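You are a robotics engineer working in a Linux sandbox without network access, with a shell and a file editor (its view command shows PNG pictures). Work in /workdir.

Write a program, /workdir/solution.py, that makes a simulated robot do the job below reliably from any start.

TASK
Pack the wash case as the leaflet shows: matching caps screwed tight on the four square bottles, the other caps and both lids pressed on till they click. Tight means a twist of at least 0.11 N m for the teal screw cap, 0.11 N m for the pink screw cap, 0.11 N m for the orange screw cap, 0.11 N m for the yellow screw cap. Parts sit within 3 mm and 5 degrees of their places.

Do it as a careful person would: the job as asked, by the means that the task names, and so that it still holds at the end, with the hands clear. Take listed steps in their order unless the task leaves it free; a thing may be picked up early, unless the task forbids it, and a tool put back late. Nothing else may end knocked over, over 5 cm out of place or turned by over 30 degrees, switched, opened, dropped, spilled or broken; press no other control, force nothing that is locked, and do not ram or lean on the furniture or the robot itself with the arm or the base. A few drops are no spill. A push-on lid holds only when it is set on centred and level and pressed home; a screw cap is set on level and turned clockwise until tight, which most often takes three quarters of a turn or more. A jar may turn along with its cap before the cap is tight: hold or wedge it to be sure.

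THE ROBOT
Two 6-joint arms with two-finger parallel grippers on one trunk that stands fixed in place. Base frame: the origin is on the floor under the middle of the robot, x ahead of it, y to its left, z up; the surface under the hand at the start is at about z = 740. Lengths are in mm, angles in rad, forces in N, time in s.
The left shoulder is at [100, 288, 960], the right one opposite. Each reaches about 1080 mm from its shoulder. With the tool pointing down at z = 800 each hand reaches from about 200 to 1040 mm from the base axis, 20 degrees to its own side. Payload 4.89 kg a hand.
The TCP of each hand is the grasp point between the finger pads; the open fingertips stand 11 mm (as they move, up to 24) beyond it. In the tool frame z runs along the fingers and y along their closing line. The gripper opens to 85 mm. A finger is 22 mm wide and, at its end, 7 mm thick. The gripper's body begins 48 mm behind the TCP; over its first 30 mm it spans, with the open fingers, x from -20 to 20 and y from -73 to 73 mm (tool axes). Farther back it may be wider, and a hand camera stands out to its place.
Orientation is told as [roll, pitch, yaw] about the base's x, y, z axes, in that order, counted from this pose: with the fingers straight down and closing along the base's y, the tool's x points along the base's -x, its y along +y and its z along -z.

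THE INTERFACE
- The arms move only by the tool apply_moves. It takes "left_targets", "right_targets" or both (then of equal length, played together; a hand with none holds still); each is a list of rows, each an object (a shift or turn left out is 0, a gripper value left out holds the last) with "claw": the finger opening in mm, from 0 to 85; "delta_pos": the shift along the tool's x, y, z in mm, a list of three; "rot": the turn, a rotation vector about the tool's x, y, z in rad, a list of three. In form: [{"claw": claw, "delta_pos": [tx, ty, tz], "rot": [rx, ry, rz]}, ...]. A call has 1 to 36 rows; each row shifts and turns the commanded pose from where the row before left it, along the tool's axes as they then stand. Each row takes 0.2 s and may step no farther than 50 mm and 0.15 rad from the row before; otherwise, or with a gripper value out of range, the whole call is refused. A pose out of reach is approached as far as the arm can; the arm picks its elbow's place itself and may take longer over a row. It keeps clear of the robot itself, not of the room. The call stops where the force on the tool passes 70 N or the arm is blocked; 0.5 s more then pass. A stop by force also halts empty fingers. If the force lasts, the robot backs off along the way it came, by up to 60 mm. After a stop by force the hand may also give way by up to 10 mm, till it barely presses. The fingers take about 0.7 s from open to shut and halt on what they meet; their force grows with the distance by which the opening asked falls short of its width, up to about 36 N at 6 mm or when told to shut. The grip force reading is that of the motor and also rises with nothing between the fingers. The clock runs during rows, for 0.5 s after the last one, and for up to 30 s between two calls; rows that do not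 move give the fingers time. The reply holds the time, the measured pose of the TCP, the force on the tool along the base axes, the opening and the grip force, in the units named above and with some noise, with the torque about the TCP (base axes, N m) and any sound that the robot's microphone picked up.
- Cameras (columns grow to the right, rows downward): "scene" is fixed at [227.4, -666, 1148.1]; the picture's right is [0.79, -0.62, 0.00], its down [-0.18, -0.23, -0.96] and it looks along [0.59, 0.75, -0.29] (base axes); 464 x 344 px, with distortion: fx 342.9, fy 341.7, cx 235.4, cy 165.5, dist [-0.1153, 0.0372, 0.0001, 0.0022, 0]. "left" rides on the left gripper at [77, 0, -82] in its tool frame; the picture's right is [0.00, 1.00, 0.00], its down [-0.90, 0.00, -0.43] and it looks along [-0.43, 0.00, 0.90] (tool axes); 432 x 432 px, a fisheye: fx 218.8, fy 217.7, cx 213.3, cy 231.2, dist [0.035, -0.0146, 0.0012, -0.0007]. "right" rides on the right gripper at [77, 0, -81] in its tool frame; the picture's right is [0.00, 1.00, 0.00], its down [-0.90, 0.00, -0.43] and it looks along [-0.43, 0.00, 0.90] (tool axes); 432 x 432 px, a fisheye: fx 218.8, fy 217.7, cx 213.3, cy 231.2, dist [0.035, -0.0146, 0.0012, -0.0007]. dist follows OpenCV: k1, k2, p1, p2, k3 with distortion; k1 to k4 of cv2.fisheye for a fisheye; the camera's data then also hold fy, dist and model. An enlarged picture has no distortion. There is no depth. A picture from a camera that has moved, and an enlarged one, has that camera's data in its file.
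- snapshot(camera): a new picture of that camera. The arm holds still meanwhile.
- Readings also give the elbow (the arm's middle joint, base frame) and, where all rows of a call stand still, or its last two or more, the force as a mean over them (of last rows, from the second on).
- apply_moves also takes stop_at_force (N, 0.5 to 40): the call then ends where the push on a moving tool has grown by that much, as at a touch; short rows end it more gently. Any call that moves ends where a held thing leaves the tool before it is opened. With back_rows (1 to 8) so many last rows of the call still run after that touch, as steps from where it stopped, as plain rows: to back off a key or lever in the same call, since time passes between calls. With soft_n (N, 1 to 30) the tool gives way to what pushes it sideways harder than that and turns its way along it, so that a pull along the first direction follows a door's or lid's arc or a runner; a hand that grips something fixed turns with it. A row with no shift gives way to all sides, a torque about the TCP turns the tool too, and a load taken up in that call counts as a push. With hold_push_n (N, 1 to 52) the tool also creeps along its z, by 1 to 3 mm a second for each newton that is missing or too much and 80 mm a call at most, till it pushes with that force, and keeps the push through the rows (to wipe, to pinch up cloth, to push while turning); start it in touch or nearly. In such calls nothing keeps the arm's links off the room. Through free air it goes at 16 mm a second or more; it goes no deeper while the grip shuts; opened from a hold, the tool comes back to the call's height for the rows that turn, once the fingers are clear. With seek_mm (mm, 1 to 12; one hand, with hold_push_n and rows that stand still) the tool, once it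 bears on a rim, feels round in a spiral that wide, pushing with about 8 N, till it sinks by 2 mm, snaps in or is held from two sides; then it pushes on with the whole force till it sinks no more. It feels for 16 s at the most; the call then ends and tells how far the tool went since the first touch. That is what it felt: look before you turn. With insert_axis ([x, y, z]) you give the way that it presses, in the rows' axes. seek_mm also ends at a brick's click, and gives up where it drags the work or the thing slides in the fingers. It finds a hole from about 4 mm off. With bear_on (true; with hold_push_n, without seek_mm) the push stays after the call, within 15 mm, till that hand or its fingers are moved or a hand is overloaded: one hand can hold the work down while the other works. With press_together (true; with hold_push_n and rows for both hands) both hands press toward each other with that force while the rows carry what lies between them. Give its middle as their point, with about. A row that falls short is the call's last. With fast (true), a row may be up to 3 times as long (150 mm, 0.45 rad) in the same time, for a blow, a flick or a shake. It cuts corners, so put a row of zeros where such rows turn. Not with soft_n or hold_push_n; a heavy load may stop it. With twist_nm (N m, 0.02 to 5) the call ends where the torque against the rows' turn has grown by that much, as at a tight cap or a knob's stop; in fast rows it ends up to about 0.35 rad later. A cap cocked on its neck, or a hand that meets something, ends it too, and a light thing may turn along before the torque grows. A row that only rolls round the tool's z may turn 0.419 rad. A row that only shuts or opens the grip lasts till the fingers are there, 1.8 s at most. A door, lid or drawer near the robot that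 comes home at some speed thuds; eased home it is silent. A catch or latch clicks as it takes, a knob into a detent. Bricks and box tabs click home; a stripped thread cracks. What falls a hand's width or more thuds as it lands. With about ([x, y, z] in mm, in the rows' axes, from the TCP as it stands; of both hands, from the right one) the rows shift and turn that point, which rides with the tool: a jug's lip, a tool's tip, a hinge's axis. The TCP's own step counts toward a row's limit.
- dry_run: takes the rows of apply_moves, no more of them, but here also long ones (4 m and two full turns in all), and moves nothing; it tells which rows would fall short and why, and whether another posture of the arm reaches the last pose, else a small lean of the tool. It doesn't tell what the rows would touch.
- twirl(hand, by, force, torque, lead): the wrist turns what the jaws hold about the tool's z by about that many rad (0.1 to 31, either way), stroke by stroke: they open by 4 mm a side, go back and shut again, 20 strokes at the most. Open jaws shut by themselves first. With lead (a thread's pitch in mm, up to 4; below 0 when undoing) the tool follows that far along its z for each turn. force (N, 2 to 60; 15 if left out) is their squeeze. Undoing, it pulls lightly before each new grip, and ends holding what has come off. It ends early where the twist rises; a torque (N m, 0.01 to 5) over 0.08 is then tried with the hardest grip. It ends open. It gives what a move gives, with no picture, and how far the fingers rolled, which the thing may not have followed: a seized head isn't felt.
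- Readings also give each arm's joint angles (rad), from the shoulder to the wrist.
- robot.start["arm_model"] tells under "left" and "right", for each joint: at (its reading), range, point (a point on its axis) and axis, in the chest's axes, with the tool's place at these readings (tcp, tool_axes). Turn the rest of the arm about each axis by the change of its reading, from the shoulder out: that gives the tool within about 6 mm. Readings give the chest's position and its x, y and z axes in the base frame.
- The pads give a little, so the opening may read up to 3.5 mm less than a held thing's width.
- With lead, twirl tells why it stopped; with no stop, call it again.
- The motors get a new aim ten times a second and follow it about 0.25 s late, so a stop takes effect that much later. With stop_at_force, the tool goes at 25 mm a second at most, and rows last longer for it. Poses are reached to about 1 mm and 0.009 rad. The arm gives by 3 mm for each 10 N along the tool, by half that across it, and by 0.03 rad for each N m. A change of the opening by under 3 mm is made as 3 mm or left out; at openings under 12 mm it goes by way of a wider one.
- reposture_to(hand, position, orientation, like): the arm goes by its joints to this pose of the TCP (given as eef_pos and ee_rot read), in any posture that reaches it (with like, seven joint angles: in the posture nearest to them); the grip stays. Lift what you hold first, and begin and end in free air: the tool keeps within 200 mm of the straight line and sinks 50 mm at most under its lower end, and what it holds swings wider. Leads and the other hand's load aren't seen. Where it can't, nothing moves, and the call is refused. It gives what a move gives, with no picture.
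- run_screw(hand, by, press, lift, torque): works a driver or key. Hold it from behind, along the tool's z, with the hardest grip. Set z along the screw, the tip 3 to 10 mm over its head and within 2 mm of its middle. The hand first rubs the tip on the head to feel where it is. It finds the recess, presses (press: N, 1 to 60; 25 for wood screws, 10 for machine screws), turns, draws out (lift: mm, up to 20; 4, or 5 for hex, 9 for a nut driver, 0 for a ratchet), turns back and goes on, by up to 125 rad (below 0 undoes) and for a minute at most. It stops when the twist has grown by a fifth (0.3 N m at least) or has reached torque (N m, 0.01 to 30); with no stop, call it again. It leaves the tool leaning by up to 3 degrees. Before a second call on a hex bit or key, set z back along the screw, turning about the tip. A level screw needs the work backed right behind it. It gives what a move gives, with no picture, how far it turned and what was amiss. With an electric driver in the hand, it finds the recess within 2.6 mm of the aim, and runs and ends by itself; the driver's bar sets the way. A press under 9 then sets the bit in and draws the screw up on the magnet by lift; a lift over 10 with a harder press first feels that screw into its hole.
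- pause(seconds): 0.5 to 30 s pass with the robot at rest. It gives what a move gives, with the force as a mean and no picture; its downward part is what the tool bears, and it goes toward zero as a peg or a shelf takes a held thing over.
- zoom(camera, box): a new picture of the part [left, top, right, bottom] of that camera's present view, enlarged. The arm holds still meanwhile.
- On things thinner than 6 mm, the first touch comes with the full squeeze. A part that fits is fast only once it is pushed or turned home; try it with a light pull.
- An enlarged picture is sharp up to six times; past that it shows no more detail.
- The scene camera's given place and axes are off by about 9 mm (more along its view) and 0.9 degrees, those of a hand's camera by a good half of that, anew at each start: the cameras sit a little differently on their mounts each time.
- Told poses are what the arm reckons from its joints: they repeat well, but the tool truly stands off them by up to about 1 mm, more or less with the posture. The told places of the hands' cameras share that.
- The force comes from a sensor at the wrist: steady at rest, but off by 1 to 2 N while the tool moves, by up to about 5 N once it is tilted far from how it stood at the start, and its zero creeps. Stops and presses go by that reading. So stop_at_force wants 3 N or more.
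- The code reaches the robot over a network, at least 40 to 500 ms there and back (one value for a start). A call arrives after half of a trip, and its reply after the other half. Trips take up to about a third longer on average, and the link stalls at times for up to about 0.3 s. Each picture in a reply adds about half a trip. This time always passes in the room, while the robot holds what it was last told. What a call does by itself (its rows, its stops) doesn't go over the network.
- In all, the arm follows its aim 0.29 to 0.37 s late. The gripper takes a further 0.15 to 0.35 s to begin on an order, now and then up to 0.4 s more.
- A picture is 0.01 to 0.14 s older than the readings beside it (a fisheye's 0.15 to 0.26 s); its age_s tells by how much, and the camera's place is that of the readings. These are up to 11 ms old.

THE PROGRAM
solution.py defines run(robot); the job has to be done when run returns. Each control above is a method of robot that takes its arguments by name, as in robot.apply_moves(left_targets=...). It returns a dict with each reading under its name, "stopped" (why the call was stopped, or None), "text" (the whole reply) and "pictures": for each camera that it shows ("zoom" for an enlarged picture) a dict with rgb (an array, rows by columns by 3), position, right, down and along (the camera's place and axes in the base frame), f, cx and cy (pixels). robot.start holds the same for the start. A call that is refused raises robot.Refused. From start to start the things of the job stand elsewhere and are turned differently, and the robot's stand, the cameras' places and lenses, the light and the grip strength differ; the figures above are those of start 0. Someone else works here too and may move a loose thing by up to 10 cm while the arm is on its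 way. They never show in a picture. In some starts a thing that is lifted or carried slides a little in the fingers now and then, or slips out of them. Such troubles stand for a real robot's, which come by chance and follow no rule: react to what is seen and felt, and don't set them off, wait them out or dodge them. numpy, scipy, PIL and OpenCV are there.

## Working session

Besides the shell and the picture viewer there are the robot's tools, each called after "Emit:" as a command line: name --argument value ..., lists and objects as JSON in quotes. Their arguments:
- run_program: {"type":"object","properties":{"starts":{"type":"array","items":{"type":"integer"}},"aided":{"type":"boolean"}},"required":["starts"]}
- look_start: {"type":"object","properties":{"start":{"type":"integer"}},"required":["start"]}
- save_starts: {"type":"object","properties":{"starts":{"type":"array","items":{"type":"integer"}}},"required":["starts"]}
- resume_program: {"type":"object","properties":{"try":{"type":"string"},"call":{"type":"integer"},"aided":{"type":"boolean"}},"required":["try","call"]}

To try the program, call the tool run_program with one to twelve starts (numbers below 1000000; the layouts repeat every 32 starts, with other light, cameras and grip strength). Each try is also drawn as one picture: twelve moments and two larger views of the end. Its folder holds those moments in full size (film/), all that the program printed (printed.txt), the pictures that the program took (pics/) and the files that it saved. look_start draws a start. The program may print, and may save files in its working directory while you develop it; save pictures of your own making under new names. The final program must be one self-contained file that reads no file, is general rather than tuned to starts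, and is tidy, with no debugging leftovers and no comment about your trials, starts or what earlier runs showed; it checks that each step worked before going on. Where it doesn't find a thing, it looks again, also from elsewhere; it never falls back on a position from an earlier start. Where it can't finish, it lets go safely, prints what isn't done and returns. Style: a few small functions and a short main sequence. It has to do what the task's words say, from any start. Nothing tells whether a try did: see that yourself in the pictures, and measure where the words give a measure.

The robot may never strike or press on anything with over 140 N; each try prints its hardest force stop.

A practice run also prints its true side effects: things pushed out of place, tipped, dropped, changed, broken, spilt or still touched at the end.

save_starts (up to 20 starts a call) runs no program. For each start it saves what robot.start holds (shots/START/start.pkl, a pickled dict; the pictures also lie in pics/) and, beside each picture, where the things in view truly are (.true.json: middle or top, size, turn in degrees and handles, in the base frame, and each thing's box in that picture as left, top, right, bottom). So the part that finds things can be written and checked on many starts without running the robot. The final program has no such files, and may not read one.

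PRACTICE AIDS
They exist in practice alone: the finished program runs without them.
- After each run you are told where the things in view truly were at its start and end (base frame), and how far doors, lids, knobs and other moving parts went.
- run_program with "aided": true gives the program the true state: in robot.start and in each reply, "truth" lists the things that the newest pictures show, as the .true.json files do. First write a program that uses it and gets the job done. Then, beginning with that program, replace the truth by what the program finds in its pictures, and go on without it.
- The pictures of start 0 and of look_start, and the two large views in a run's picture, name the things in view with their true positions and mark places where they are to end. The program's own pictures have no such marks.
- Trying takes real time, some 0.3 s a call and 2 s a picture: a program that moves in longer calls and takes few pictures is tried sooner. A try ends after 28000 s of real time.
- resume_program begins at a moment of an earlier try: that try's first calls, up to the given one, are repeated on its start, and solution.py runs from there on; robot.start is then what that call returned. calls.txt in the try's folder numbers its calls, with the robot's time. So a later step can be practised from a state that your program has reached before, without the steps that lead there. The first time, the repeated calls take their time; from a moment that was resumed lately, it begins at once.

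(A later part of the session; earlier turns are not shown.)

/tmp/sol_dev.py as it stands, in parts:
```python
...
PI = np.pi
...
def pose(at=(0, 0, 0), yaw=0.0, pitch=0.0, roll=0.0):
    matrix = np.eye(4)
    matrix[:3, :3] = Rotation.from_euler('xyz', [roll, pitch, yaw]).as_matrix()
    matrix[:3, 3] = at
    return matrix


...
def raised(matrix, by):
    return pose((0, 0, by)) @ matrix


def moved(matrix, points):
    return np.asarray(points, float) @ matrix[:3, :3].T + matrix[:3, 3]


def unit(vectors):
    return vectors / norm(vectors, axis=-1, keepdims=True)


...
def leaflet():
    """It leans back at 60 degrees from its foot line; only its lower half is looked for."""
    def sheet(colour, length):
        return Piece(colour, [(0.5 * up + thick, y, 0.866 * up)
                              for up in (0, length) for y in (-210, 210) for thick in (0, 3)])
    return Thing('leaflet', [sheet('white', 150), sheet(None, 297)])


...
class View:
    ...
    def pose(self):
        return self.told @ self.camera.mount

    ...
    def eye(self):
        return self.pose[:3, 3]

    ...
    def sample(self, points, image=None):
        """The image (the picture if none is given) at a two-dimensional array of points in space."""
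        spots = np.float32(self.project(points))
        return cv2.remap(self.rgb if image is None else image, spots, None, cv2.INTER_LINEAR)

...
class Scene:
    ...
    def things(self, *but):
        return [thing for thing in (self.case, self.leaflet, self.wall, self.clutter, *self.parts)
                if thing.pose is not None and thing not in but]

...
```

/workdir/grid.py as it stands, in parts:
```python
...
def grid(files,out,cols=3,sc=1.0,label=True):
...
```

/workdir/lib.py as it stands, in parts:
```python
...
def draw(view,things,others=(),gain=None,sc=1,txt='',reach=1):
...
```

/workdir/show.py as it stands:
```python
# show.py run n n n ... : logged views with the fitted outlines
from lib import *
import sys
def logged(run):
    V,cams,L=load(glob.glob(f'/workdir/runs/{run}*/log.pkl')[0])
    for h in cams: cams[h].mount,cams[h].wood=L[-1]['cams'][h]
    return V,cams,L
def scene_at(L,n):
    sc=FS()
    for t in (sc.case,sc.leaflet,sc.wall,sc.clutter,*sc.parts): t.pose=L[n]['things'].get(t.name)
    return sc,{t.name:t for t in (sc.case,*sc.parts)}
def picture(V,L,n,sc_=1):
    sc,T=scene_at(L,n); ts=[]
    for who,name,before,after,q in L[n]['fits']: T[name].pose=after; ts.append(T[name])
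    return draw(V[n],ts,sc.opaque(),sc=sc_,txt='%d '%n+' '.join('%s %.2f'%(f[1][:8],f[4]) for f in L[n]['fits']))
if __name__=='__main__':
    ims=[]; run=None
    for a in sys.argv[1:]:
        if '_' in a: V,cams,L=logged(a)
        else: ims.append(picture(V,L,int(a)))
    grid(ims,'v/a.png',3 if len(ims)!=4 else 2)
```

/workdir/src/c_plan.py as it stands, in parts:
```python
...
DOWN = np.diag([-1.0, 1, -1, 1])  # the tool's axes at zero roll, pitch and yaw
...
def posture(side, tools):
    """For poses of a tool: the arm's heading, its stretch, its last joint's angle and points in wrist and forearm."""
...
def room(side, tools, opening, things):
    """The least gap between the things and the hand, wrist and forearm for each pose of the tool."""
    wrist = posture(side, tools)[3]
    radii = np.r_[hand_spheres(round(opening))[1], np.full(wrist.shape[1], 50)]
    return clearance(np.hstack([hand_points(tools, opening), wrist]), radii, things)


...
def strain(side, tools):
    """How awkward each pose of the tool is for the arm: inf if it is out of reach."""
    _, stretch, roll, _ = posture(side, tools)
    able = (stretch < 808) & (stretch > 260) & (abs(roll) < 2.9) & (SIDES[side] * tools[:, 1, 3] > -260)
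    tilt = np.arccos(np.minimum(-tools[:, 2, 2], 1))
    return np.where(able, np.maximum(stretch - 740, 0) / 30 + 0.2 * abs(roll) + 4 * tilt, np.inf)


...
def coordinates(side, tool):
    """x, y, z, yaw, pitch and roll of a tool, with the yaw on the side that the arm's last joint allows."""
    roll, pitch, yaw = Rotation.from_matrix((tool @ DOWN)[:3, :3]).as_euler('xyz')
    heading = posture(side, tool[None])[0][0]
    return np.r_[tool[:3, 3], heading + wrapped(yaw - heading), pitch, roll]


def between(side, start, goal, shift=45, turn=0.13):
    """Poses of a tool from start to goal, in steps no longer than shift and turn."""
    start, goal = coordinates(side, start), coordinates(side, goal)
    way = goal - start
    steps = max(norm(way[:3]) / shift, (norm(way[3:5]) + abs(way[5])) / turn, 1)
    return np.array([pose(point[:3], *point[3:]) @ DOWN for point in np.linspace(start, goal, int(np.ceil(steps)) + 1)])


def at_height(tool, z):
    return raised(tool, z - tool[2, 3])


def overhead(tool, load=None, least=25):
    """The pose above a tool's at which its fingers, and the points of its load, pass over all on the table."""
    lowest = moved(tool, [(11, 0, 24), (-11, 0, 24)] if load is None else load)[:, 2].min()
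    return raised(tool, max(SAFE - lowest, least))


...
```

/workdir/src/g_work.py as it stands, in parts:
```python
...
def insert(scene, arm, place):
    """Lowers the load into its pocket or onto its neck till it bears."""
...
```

View /workdir/v/a.png

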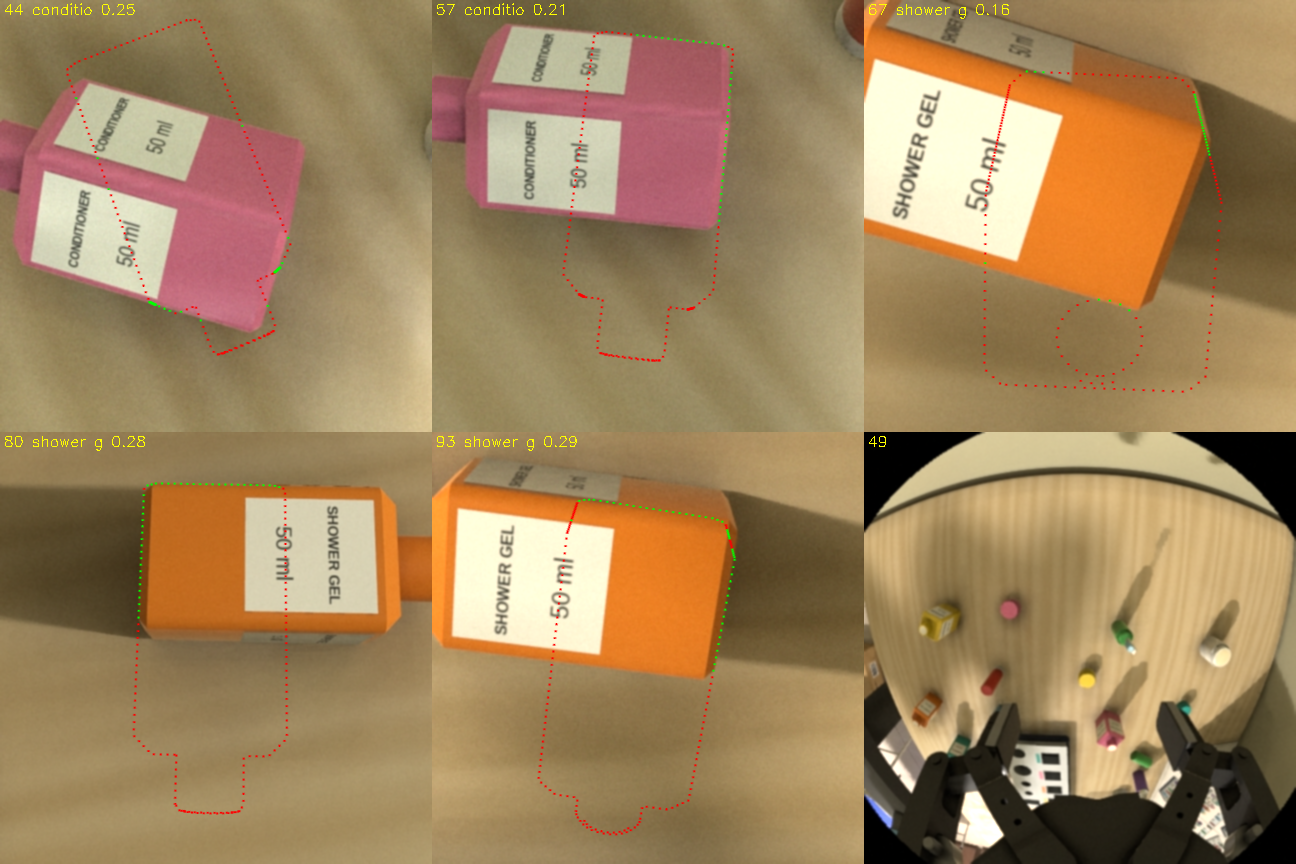

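```bash
cd /workdir && python3 - <<'E'
from show import *
V,cams,L=logged('022_start124'); ims=[]
for name in 'lotion bottle','toothbrush','cream pot','spray bottle','soap case','lip balm','white pot lid','purple spray cap':
    n=[i for i,e in enumerate(L[:-1]) if any(f[0]=='look_at' and f[1]==name for f in e['fits'])][1]
    ims.append(cv2.resize(draw(V[n],[]),(320,320),interpolation=cv2.INTER_AREA))
grid(ims,'v/a.png',4)
E
```

```text
(no output)
```

View /workdir/v/a.png

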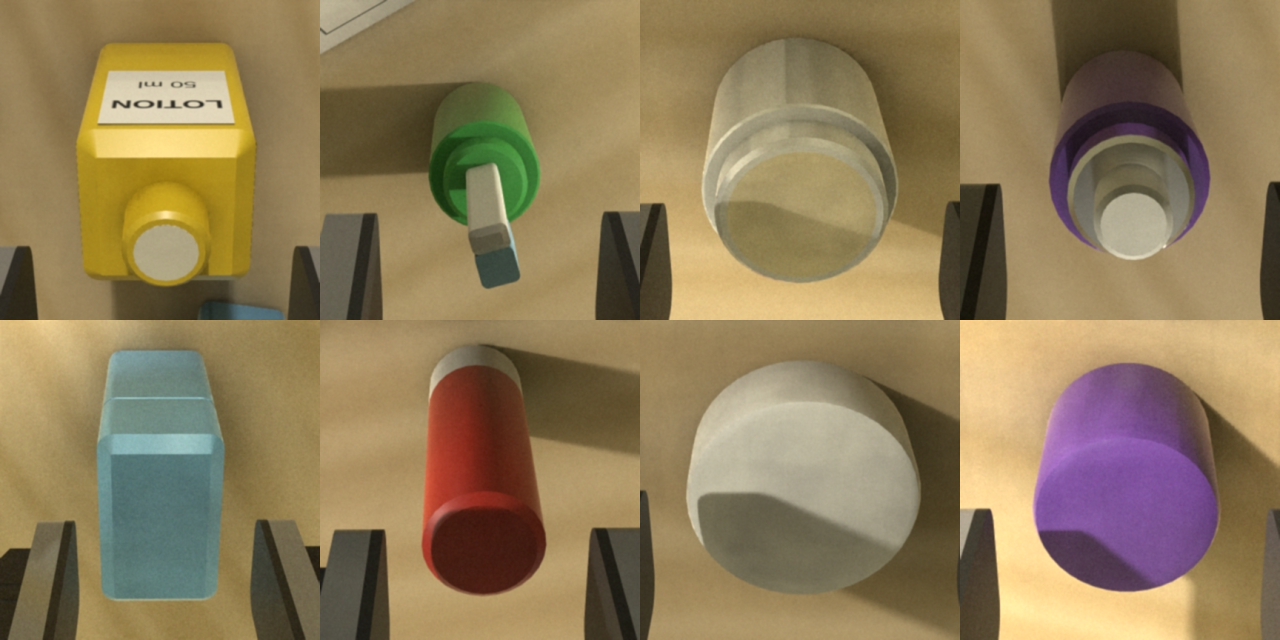

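```bash
cd /workdir && python3 - <<'E'
from show import *
def diag(side,start,goal,opening,things):
    print('start/goal gaps',room(side,np.array([start,goal]),opening,things),'stretch',posture(side,np.array([start,goal]))[1],'roll',posture(side,np.array([start,goal]))[2])
    for lift,nearer in (0,0),(100,0),(0,100),(100,250):
        way = [at_height(end, max(end[2, 3], min(start[2, 3], goal[2, 3]) + lift)) for end in (start, goal)]
        if nearer:
            middle = (coordinates(side, way[0]) + coordinates(side, way[1])) / 2 - (nearer, 0, 0, 0, 0, 0)
            way.insert(1, pose(middle[:3], *middle[3:]) @ DOWN)
        tools = np.vstack([between(side, a, b, 15, 0.1)[1:] for a, b in zip(way, way[1:])])
        g=room(side,tools,opening,things); k=g.argmin()
        print(lift,nearer,'strain ok',np.isfinite(strain(side,tools)).mean(),'max stretch',posture(side,tools)[1].max(),'gap',g.min(),k,len(g),min((room(side,tools[k:k+1],opening,[t])[0],t.name) for t in things))
V,cams,L=logged('022_start121'); n=len(L)-2; sc,T=scene_at(L,n); e=L[n]; tool=np.eye(4); tool[:3,3],tool[:3,:3]=e['pose']; print(coordinates('left',tool), sc.leaflet.pose[:3,3], sc.wall.pose[1,3])
tool=at_height(tool,910.4); T['cream pot'].pose=tool@inv(e['grip']) if 0 else raised(T['cream pot'].pose,910.4-e['pose'][0][2])
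diag('left',overhead(tool,None,0),pose((400,430,1050))@DOWN,85,sc.things())
V,cams,L=logged('022_start123'); sc,T=scene_at(L,121); e=L[121]; tool=np.eye(4); tool[:3,3],tool[:3,:3]=e['pose']; print(coordinates('left',tool), sc.wall.pose[1,3])
T['soap case'].pose=pose((720,350,740),PI/2); tool[:3,3]=(726.5,350.3,797.1)
diag('left',overhead(tool),overhead(pose((720,350,796.3),1.57)@DOWN),85,sc.things())
E
```

```text
[1003.894  340.381  790.215    2.887    0.522    0.005] [ 988. -108.  740.] 583.0
start/goal gaps [18.849 -1.81 ] stretch [738.467 394.321] roll [ 2.826 -0.434]
0 0 strain ok 1.0 max stretch 728.471270596437 gap -45.593620755342386 15 42 (np.float64(-45.593620755342386), 'wall')
100 0 strain ok 1.0 max stretch 750.5277344962702 gap -45.01396949059756 15 41 (np.float64(-45.01396949059756), 'wall')
0 100 strain ok 1.0 max stretch 727.3380256779424 gap -42.95604350904762 20 43 (np.float64(-42.95604350904762), 'wall')
100 250 strain ok 1.0 max stretch 748.2017235585332 gap -37.31587204148366 23 52 (np.float64(-37.31587204148366), 'wall')
[726.689 350.295 918.313   0.005   0.531   0.005] 582.0
start/goal gaps [20. 20.] stretch [718.904 574.58 ] roll [-0.066  1.472]
0 0 strain ok 1.0 max stretch 709.6655801442241 gap -0.2920768890086265 7 17 (np.float64(-0.2920768890086265), 'wall')
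100 0 strain ok 1.0 max stretch 741.4159651013767 gap 0.2360568578708353 7 17 (np.float64(0.2360568578708353), 'wall')
0 100 strain ok 1.0 max stretch 699.3590341691339 gap 1.2711803272258066 7 18 (np.float64(1.2711803272258066), 'wall')
100 250 strain ok 1.0 max stretch 732.1356281793747 gap 5.150844408544117 12 34 (np.float64(5.150844408544117), 'wall')
```

```bash
cd /workdir && cat t25.py && python3 - <<'E'
from show import *
import glob
for run in '022_start124','022_start122','022_start118','022_start117','022_start127':
    V,cams,L=logged(run)
    for n,e in enumerate(L[:-1]):
        for who,name,before,after,q in e['fits']:
            if name=='soap case' and who=='look_at':
                v=V[n]; eye=moved(inv(after),v.eye); zs=np.arange(4,55,.25); out=[]
                for nrm,half,w in ((1,0),13,17),((-1,0),13,17),((0,1),20.9,9),((0,-1),20.9,9):
                    nrm=np.array([*nrm,0.]); t=np.cross(nrm,(0,0,1))
                    if unit(eye-half*nrm-(0,0,30))@nrm<.2: continue
                    P=half*nrm+np.linspace(-w,w,15)[None,:,None]*t+zs[:,None,None]*np.array([0,0,1.])
                    I=np.log(v.sample(moved(after,P)).sum(-1)).mean(1); d=I[6:-6]-(I[:-12]+I[12:])/2; k=abs(d).argmax(); k2=abs(d[:90]).argmax()
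                    out.append('z%.1f %.3f (low z%.1f %.3f)'%(zs[6+k],d[k],zs[6+k2],d[k2]))
                print(run,n,out)
E
```

```text
# finder regression: first survey of each run against where the run then found the parts
from show import *
import show
_s=sightings
def sightings(scene,top,part,prior,fallen):
    f=_s(scene,top,part,prior,fallen); M[part.name]=sorted([round(float(m),2) for m,_,p in f])[::-1][:2]
    return f
import lib; lib.sightings=sightings
for run in sys.argv[1:]:
    V,cams,L=logged(run); n=[i for i,e in enumerate(L) if e['tag'] not in('survey','start')][0]
    S=[v for v in V[:n] if v.picture.get('model')=='fisheye'][-12:]; ref=L[n]['things']; M={}
    sc=FS(); sc.case.pose=ref['wash case']; sc.leaflet.pose=ref.get('leaflet'); find_parts(sc,TopView(S),False)
    print(run,[(p.name,None if p.pose is None or p.name not in ref else round(float(norm(p.centre-moved(ref[p.name],p.middle))),1)) for p in sc.parts if p.pose is None or p.name not in ref or norm(p.centre-moved(ref[p.name],p.middle))>2],{k:v for k,v in M.items() if k in('cream pot','white pot lid','spray bottle') or v[0]<1.1})
022_start124 103 ['z53.2 -0.108 (low z5.8 0.009)']
022_start124 104 ['z35.8 0.338 (low z16.2 -0.010)']
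022_start122 99 ['z35.8 -0.026 (low z27.5 0.016)']
022_start122 100 ['z36.0 0.038 (low z19.2 -0.014)']
022_start118 120 []
022_start118 121 []
022_start117 118 ['z53.2 -0.060 (low z6.2 -0.006)']
022_start117 119 ['z35.8 0.080 (low z21.5 0.009)']
022_start127 99 ['z53.2 -0.030 (low z9.2 0.013)']
022_start127 100 ['z36.0 0.059 (low z8.8 0.013)']
```

```bash
cd /workdir && ls && wc -l src/*.py && cat build.sh && cat src/a_shapes.py
```

```text
__pycache__
ba.py
ba2.py
build.sh
col.py
dims.py
dims2.py
dims3.py
e1.py
e2.py
e3.py
e4.py
e5.py
e6.py
e7.py
e8.py
e9.py
fake.py
grid.py
kin0.py
lib.py
m26.npy
m26r.npy
mont.py
pics
runs
shots
show.py
showlog.py
solution.py
src
start0
t1.py
t10.py
t11.py
t12.py
t13.py
t14.py
t15.py
t16.py
t17.py
t18.py
t19.py
t2.py
t20.py
t21.py
t22.py
t23.py
t24.py
t25.py
t26.py
t27.py
t28.py
t3.py
t4.py
t5.py
t6.py
t7.py
t8.py
t9.py
tab.py
truth.py
v
vis0.py
xlib.py
  294 src/a_shapes.py
  287 src/b_vision.py
  180 src/c_plan.py
   85 src/d_arm.py
  176 src/e_scene.py
  124 src/f_looks.py
  289 src/g_work.py
   77 src/y_debug.py
 1512 total
#!/bin/sh
# ./build.sh -> dev build with logging; ./build.sh final -> plain program
cd /workdir
if [ "$1" = final ]; then cat src/[a-g]_*.py > solution.py; else cat src/[a-g]_*.py src/y_debug.py $1 > solution.py; fi
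python3 -m py_compile solution.py
"""Packs the wash case in the order of its leaflet.

The hand cameras are calibrated on the case, every thing is found by its colour and shape, and each part
is then picked, checked in the fingers and set home under force guard. Lengths are in mm, angles in rad.
"""
import re
from contextlib import suppress
from functools import lru_cache
from itertools import product

import cv2
import numpy as np
from numpy.linalg import inv, norm
from scipy.spatial import ConvexHull
from scipy.spatial.transform import Rotation

TABLE = 740.0
FLOOR, FOAM = 6.0, 28.0  # heights of the pockets' floor and of the foam's top over the table
PI = np.pi


class Trouble(Exception):
    """A step did not work."""


# ---------------------------------------------------------------- geometry

def pose(at=(0, 0, 0), yaw=0.0, pitch=0.0, roll=0.0):
    matrix = np.eye(4)
    matrix[:3, :3] = Rotation.from_euler('xyz', [roll, pitch, yaw]).as_matrix()
    matrix[:3, 3] = at
    return matrix


def nudge(step):
    """The pose of a shift and a rotation vector."""
    matrix = pose(step[:3])
    matrix[:3, :3] = Rotation.from_rotvec(step[3:]).as_matrix()
    return matrix


def raised(matrix, by):
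    return pose((0, 0, by)) @ matrix


def moved(matrix, points):
    return np.asarray(points, float) @ matrix[:3, :3].T + matrix[:3, 3]


def unit(vectors):
    return vectors / norm(vectors, axis=-1, keepdims=True)


def wrapped(angle):
    return (angle + PI) % (2 * PI) - PI


def lattice(low, high, spacing):
    """Points that fill a box, no farther apart than spacing."""
    axes = [np.linspace(a, b, int(np.ceil(abs(b - a) / spacing)) + 1) for a, b in zip(low, high)]
    return np.array(list(product(*axes)))


def along(ring, spacing):
    """Evenly spaced points on a closed polygon, and its direction at each."""
    sides = np.roll(ring, -1, 0) - ring
    lengths = norm(sides, axis=1)
    ends = np.cumsum(lengths)
    way = np.arange(spacing / 2, ends[-1], spacing)
    side = np.searchsorted(ends, way)
    direction = unit(sides[side])
    return ring[side] + direction * (way - ends[side] + lengths[side])[:, None], direction


class Piece:
    """A convex solid of one colour."""

    def __init__(self, colour, corners):
        self.colour, self.corners = colour, np.array(corners, float)
        self.planes = np.unique(ConvexHull(self.corners).equations.round(5), axis=0)

    def distance(self, points):
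        return (points @ self.planes[:, :3].T + self.planes[:, 3]).max(-1)

    def entry(self, eye, points):
        """The share of the way from eye to each point at which the line enters the piece; inf if never."""
        slope = (points - eye) @ self.planes[:, :3].T + 1e-9
        share = -(eye @ self.planes[:, :3].T + self.planes[:, 3]) / slope
        enter = np.where(slope < 0, share, 0).max(-1)
        return np.where(enter < np.where(slope > 0, share, np.inf).min(-1), enter, np.inf)

    def outline(self, eye, spacing):
        """Points of the silhouette seen from eye, and its direction (the piece lies to the left)."""
        sight = self.corners - eye
        ahead = unit(sight.mean(0))
        right = unit(np.cross(ahead, np.eye(3)[np.argmin(abs(ahead))]))
        flat = sight @ np.c_[right, np.cross(right, ahead)] / (sight @ ahead)[:, None]
        return along(self.corners[cv2.convexHull(np.float32(1000 * flat), returnPoints=False).ravel()], spacing)

    def rim(self, eye, spacing):
        """The same for the half of an end's rim that is not part of the silhouette."""
        heights = self.corners[:, 2]
        ring = self.corners[heights == heights.max()] if eye[2] > 0 else self.corners[heights == heights.min()][::-1]
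        points, directions = along(ring, spacing)
        near = (np.cross(directions, (0, 0, np.sign(eye[2]))) * (eye - points)).sum(1) > 0
        return points[near], directions[near]


def circle(z, radius):
    return [(radius * np.cos(a), radius * np.sin(a), z) for a in np.linspace(0, 2 * PI, 36, endpoint=False)]


def oblong(z, x, y, cut=0.01):
    quarter = [(x, y - cut), (x - cut, y), (cut - x, y), (-x, y - cut)]
    return [(sign * a, sign * b, z) for sign in (1, -1) for a, b in quarter]


def rod(colour, *levels):
    """A round piece from (z, radius) levels."""
    return Piece(colour, [corner for level in levels for corner in circle(*level)])


def block(colour, *levels):
    """A square piece from (z, half length, half width, corner cut) levels."""
    return Piece(colour, [corner for level in levels for corner in oblong(*level)])


def box(colour, low, high):
    return Piece(colour, list(product(*zip(low, high))))


# ---------------------------------------------------------------- the things of the job

class Thing:
    """Convex pieces that stand on z = 0 of their own frame; the first is the one to look for and to grip."""

    def __init__(self, name, pieces, repeats=1):
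        self.name, self.pieces, self.colour = name, pieces, pieces[0].colour
        self.opaque = pieces
        self.repeats = repeats  # how often it looks the same in a full turn; 0 if it is round
        self.corners = np.vstack([piece.corners for piece in pieces])
        self.height = self.corners[:, 2].max()
        self.middle = (self.corners.min(0) + self.corners.max(0)) / 2
        self.radius = norm(self.corners - self.middle, axis=1).max()
        self.pale = self.colour == 'white' and self.radius < 50
        self.pose = None

    @property
    def centre(self):
        return moved(self.pose, self.middle)

    def distance(self, points):
        local = moved(inv(self.pose), points)
        return np.min([piece.distance(local) for piece in self.pieces], 0)

    def entry(self, eye, points, colour=None):
        back = inv(self.pose)
        eye, points = moved(back, eye), moved(back, points)
        shares = [piece.entry(eye, points) for piece in self.opaque if colour in (None, piece.colour)]
        return np.min(shares + [np.full(len(points), np.inf)], 0)

    def edges(self, eye, spacing):
        """(colour, points, directions) of the outlines seen from eye, all in the thing's own frame.

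        White sides take on the colour of the table, so a white part is also known by its rims.
        """
        rims = [piece for piece in self.pieces if piece.colour == 'white'] if self.pale else []
        return ([(piece.colour, *piece.outline(eye, spacing)) for piece in self.pieces if piece.colour]
                + [(piece.colour, *piece.rim(eye, spacing)) for piece in rims])

    def probes(self, rest):
        """(x, y, z, colour, weight): its colours from above in a pose of rest, and a ring that lacks them."""
        corners, back = moved(rest, self.corners), inv(rest)
        ground = lattice((*corners.min(0)[:2] - 12, 0), (*corners.max(0)[:2] + 12, 0), 4 if self.radius < 200 else 8)
        pieces = [piece for piece in self.pieces if piece.colour]
        tops = np.array([500 * (1 - piece.entry(moved(back, ground + (0, 0, 500)), moved(back, ground)))
                         for piece in pieces])
        inside = np.flatnonzero(np.isfinite(tops.max(0)))
        apart = norm(ground[:, None] - ground[inside], axis=2)
        ring = np.flatnonzero((apart.min(1) > 6) & (apart.min(1) < 13))
        low = moved(rest, self.pieces[0].corners)[:, 2].min() + 8
        probes = []
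        for cells, models, weight in (inside, inside, 0.5), (ring, inside[apart[ring].argmin(1)], -0.5):
            for (x, y, _), top in zip(ground[cells], tops[:, models].T):
                probes += [(x, y, top.max() - 2, pieces[top.argmax()].colour, weight / len(cells)),
                           (x, y, top.max() - 2 if self.radius > 200 else low, self.colour, weight / len(cells))]
        return [(x, y, z, 'pale' if self.pale else colour, weight) for x, y, z, colour, weight in probes]


class Part(Thing):
    """A thing to pack: where it goes in the case, how it is fixed there and how low the fingertips may reach."""

    def __init__(self, name, pieces, repeats, place, fixing, tips, host=None):
        super().__init__(name, pieces, repeats)
        self.place, self.fixing, self.tips, self.host = pose(place), fixing, tips, host
        self.hollow, self.facing_known = host is not None, True
        self.brought = self.packed = False  # it has been carried toward the case; it is fast in its place
        self.doubted = []  # places where a close look did not show it


POCKETS = {'teal': (-87, 30, 17.5, 17.5), 'pink': (-29, 30, 17.5, 17.5), 'orange': (29, 30, 17.5, 17.5),
           'yellow': (87, 30, 17.5, 17.5), 'spray': (-98, -32, 14.5), 'pot': (-42, -32, 19.5),
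           'brush': (10, -32, 11.5), 'balm': (52, -32, 10), 'soap': (97, -32, 13.5, 21.5)}
BOTTLES = {'teal': 'shampoo', 'pink': 'conditioner', 'orange': 'shower gel', 'yellow': 'lotion'}


class Case(Thing):
    """The case is seen by its foam: the outer edge, the pockets and the colour marks."""

    def __init__(self):
        super().__init__('wash case', [block('white', (0, 128, 66), (FOAM - 0.1, 128, 66))])
        holes = list(POCKETS.values()) + [(POCKETS[colour][0], 6, 14, 3.5) for colour in BOTTLES]
        self.rings = [np.array(oblong(FOAM, 124, 62))] + [
            np.array((circle if len(size) == 1 else oblong)(FOAM, *size))[::-1] + (x, y, 0) for x, y, *size in holes]

    def edges(self, eye, spacing):
        """The outer edge is left out where the foam's side, of the same white, faces the eye."""
        (points, directions), *holes = (along(ring, 2 * spacing) for ring in self.rings)
        far = (np.cross(directions, (0, 0, 1)) * (eye - points)).sum(1) < 0
        return [('white', *map(np.vstack, zip((points[far], directions[far]), *holes)))]

    def probes(self, rest):
        points = lattice((-136, -72, FOAM), (136, 72, FOAM), 8)
        within = [[cv2.pointPolygonTest(np.float32(ring[:, :2]), tuple(point[:2]), False) > 0 for ring in self.rings]
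                  for point in points]
        foam = np.array([inside[0] and not any(inside[1:]) for inside in within])
        return ([(*point, 'white', 1 / foam.sum() if on else -1 / (~foam).sum()) for point, on in zip(points, foam)]
                + [(POCKETS[colour][0], 6, FOAM, colour, 0.1) for colour in BOTTLES])


def parts_in_order():
    """The parts in the order of the leaflet."""
    def standing(name, pocket, repeats, tips, *pieces):
        return Part(name, pieces, repeats, (*POCKETS[pocket][:2], FLOOR), 'pocket', tips)

    def cap(name, host, seat, fixing, tips, piece):
        return Part(name, [piece], 0, host.place[:3, 3] + (0, 0, seat), fixing, tips, host)

    def bottle(colour):
        body = block(colour, (0, 16.2, 16.2, 2.4), (0.6, 16.8, 16.8, 2.6), (56.2, 16.8, 16.8, 2.6), (60, 12.8, 12.8))
        neck = rod(colour, (60, 7.8), (70.8, 7.8), (72, 6.9))
        return standing(f'{BOTTLES[colour]} bottle', colour, 4, 32, body, neck, rod('white', (72, 5.8), (72.2, 5.8)))

    bottles = [bottle(colour) for colour in BOTTLES]
    screw_caps = [cap(f'{host.colour} screw cap', host, 60, 'screw', 3,
                      rod(host.colour, (0, 12.5), (2, 12.8), (15.8, 12.8), (17.8, 12.1))) for host in bottles]
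    brush = standing('toothbrush', 'brush', 0, 26, rod('green', (0, 10), (1, 10.9), (45.5, 10.9), (46.5, 9.8)),
                     rod('green', (46.5, 7.8), (53, 7.8)), rod(None, (53, 5), (90, 5)))
    pot = standing('cream pot', 'pot', 0, 24, rod('white', (0, 18.2), (1, 19), (35.5, 19)),
                   rod('white', (35.5, 16), (42.4, 16), (43.4, 15.1)), rod('wood', (43.4, 13.8), (43.5, 13.8)))
    spray = standing('spray bottle', 'spray', 0, 30, rod('purple', (0, 13), (1, 13.9), (53, 13.9), (54, 12.8)),
                     rod(None, (54, 10.4), (62, 10.4)), rod('white', (62, 10.4), (63, 9.6)), rod(None, (63, 6), (74.5, 6)))
    soap = standing('soap case', 'soap', 2, 32,
                    block('blue', (0, 11, 19, 1), (2, 12.9, 20.8, 1.8), (55.5, 12.9, 20.8, 1.8), (58, 10.3, 18.2, 0.5)))
    balm = standing('lip balm', 'balm', 0, 35,
                    rod('red', (11.6, 9.4), (60.6, 9.4), (61.6, 8.4)), rod(None, (0, 9.4), (11.6, 9.4)))
    push_caps = [cap('green tube cap', brush, 46, 'snap', 14, rod('green', (0, 11), (48.3, 11))),
                 cap('white pot lid', pot, 36, 'snap', 3, rod('white', (0, 19.5), (14.9, 19.5))),
                 cap('purple spray cap', spray, 54, 'snap', 5, rod('purple', (0, 13.8), (25.5, 13.8)))]
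    handle = block('blue', (91.3, 7.7, 38.6, 1), (115, 7.7, 38.6, 1), (116.5, 6.2, 38.2, 0.5))
    lid = Part('clear lid', [handle, block(None, (0, 66, 128), (91.3, 66, 128))], 2, (0, 0, 18), 'snap', 95)
    lid.place, lid.opaque = lid.place @ pose(yaw=PI / 2), [handle]
    return bottles + screw_caps + [brush, pot, spray, soap, balm] + push_caps + [lid]


def leaflet():
    """It leans back at 60 degrees from its foot line; only its lower half is looked for."""
    def sheet(colour, length):
        return Piece(colour, [(0.5 * up + thick, y, 0.866 * up)
                              for up in (0, length) for y in (-210, 210) for thick in (0, 3)])
    return Thing('leaflet', [sheet('white', 150), sheet(None, 297)])


def fingertip(opening):
    """How far the fingertips stand beyond the TCP."""
    return np.sqrt(57.15 ** 2 - (opening / 2 - 4.9) ** 2) - 32.3


def gripper_boxes(opening):
    """The pads, fingers, knuckles, links and palm as (low, high) corners in the tool's frame."""
    half, tip = opening / 2, fingertip(opening)
    finger = [((-11, half, tip - 38), (11, half + 7, tip)),
              ((-8, half + 7, tip - 38), (8, half + 13, tip - 6)),
              ((-14, half + 2, tip - 46), (14, half + 16, tip - 38)),
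              ((-14, half + 2, tip - 58), (14, half + 32, tip - 44)),
              ((-20, 10, -85), (20, max(half + 30, 66), tip - 58))]
    both = [(np.multiply(low, (1, side, 1)), np.multiply(high, (1, side, 1)))
            for low, high in finger for side in (1, -1)]
    return both + [((-20, -24, -85), (20, 24, -48))]


@lru_cache(None)
def gripper_pieces(opening):
    return [box(None, low, high) for low, high in gripper_boxes(opening)]
```

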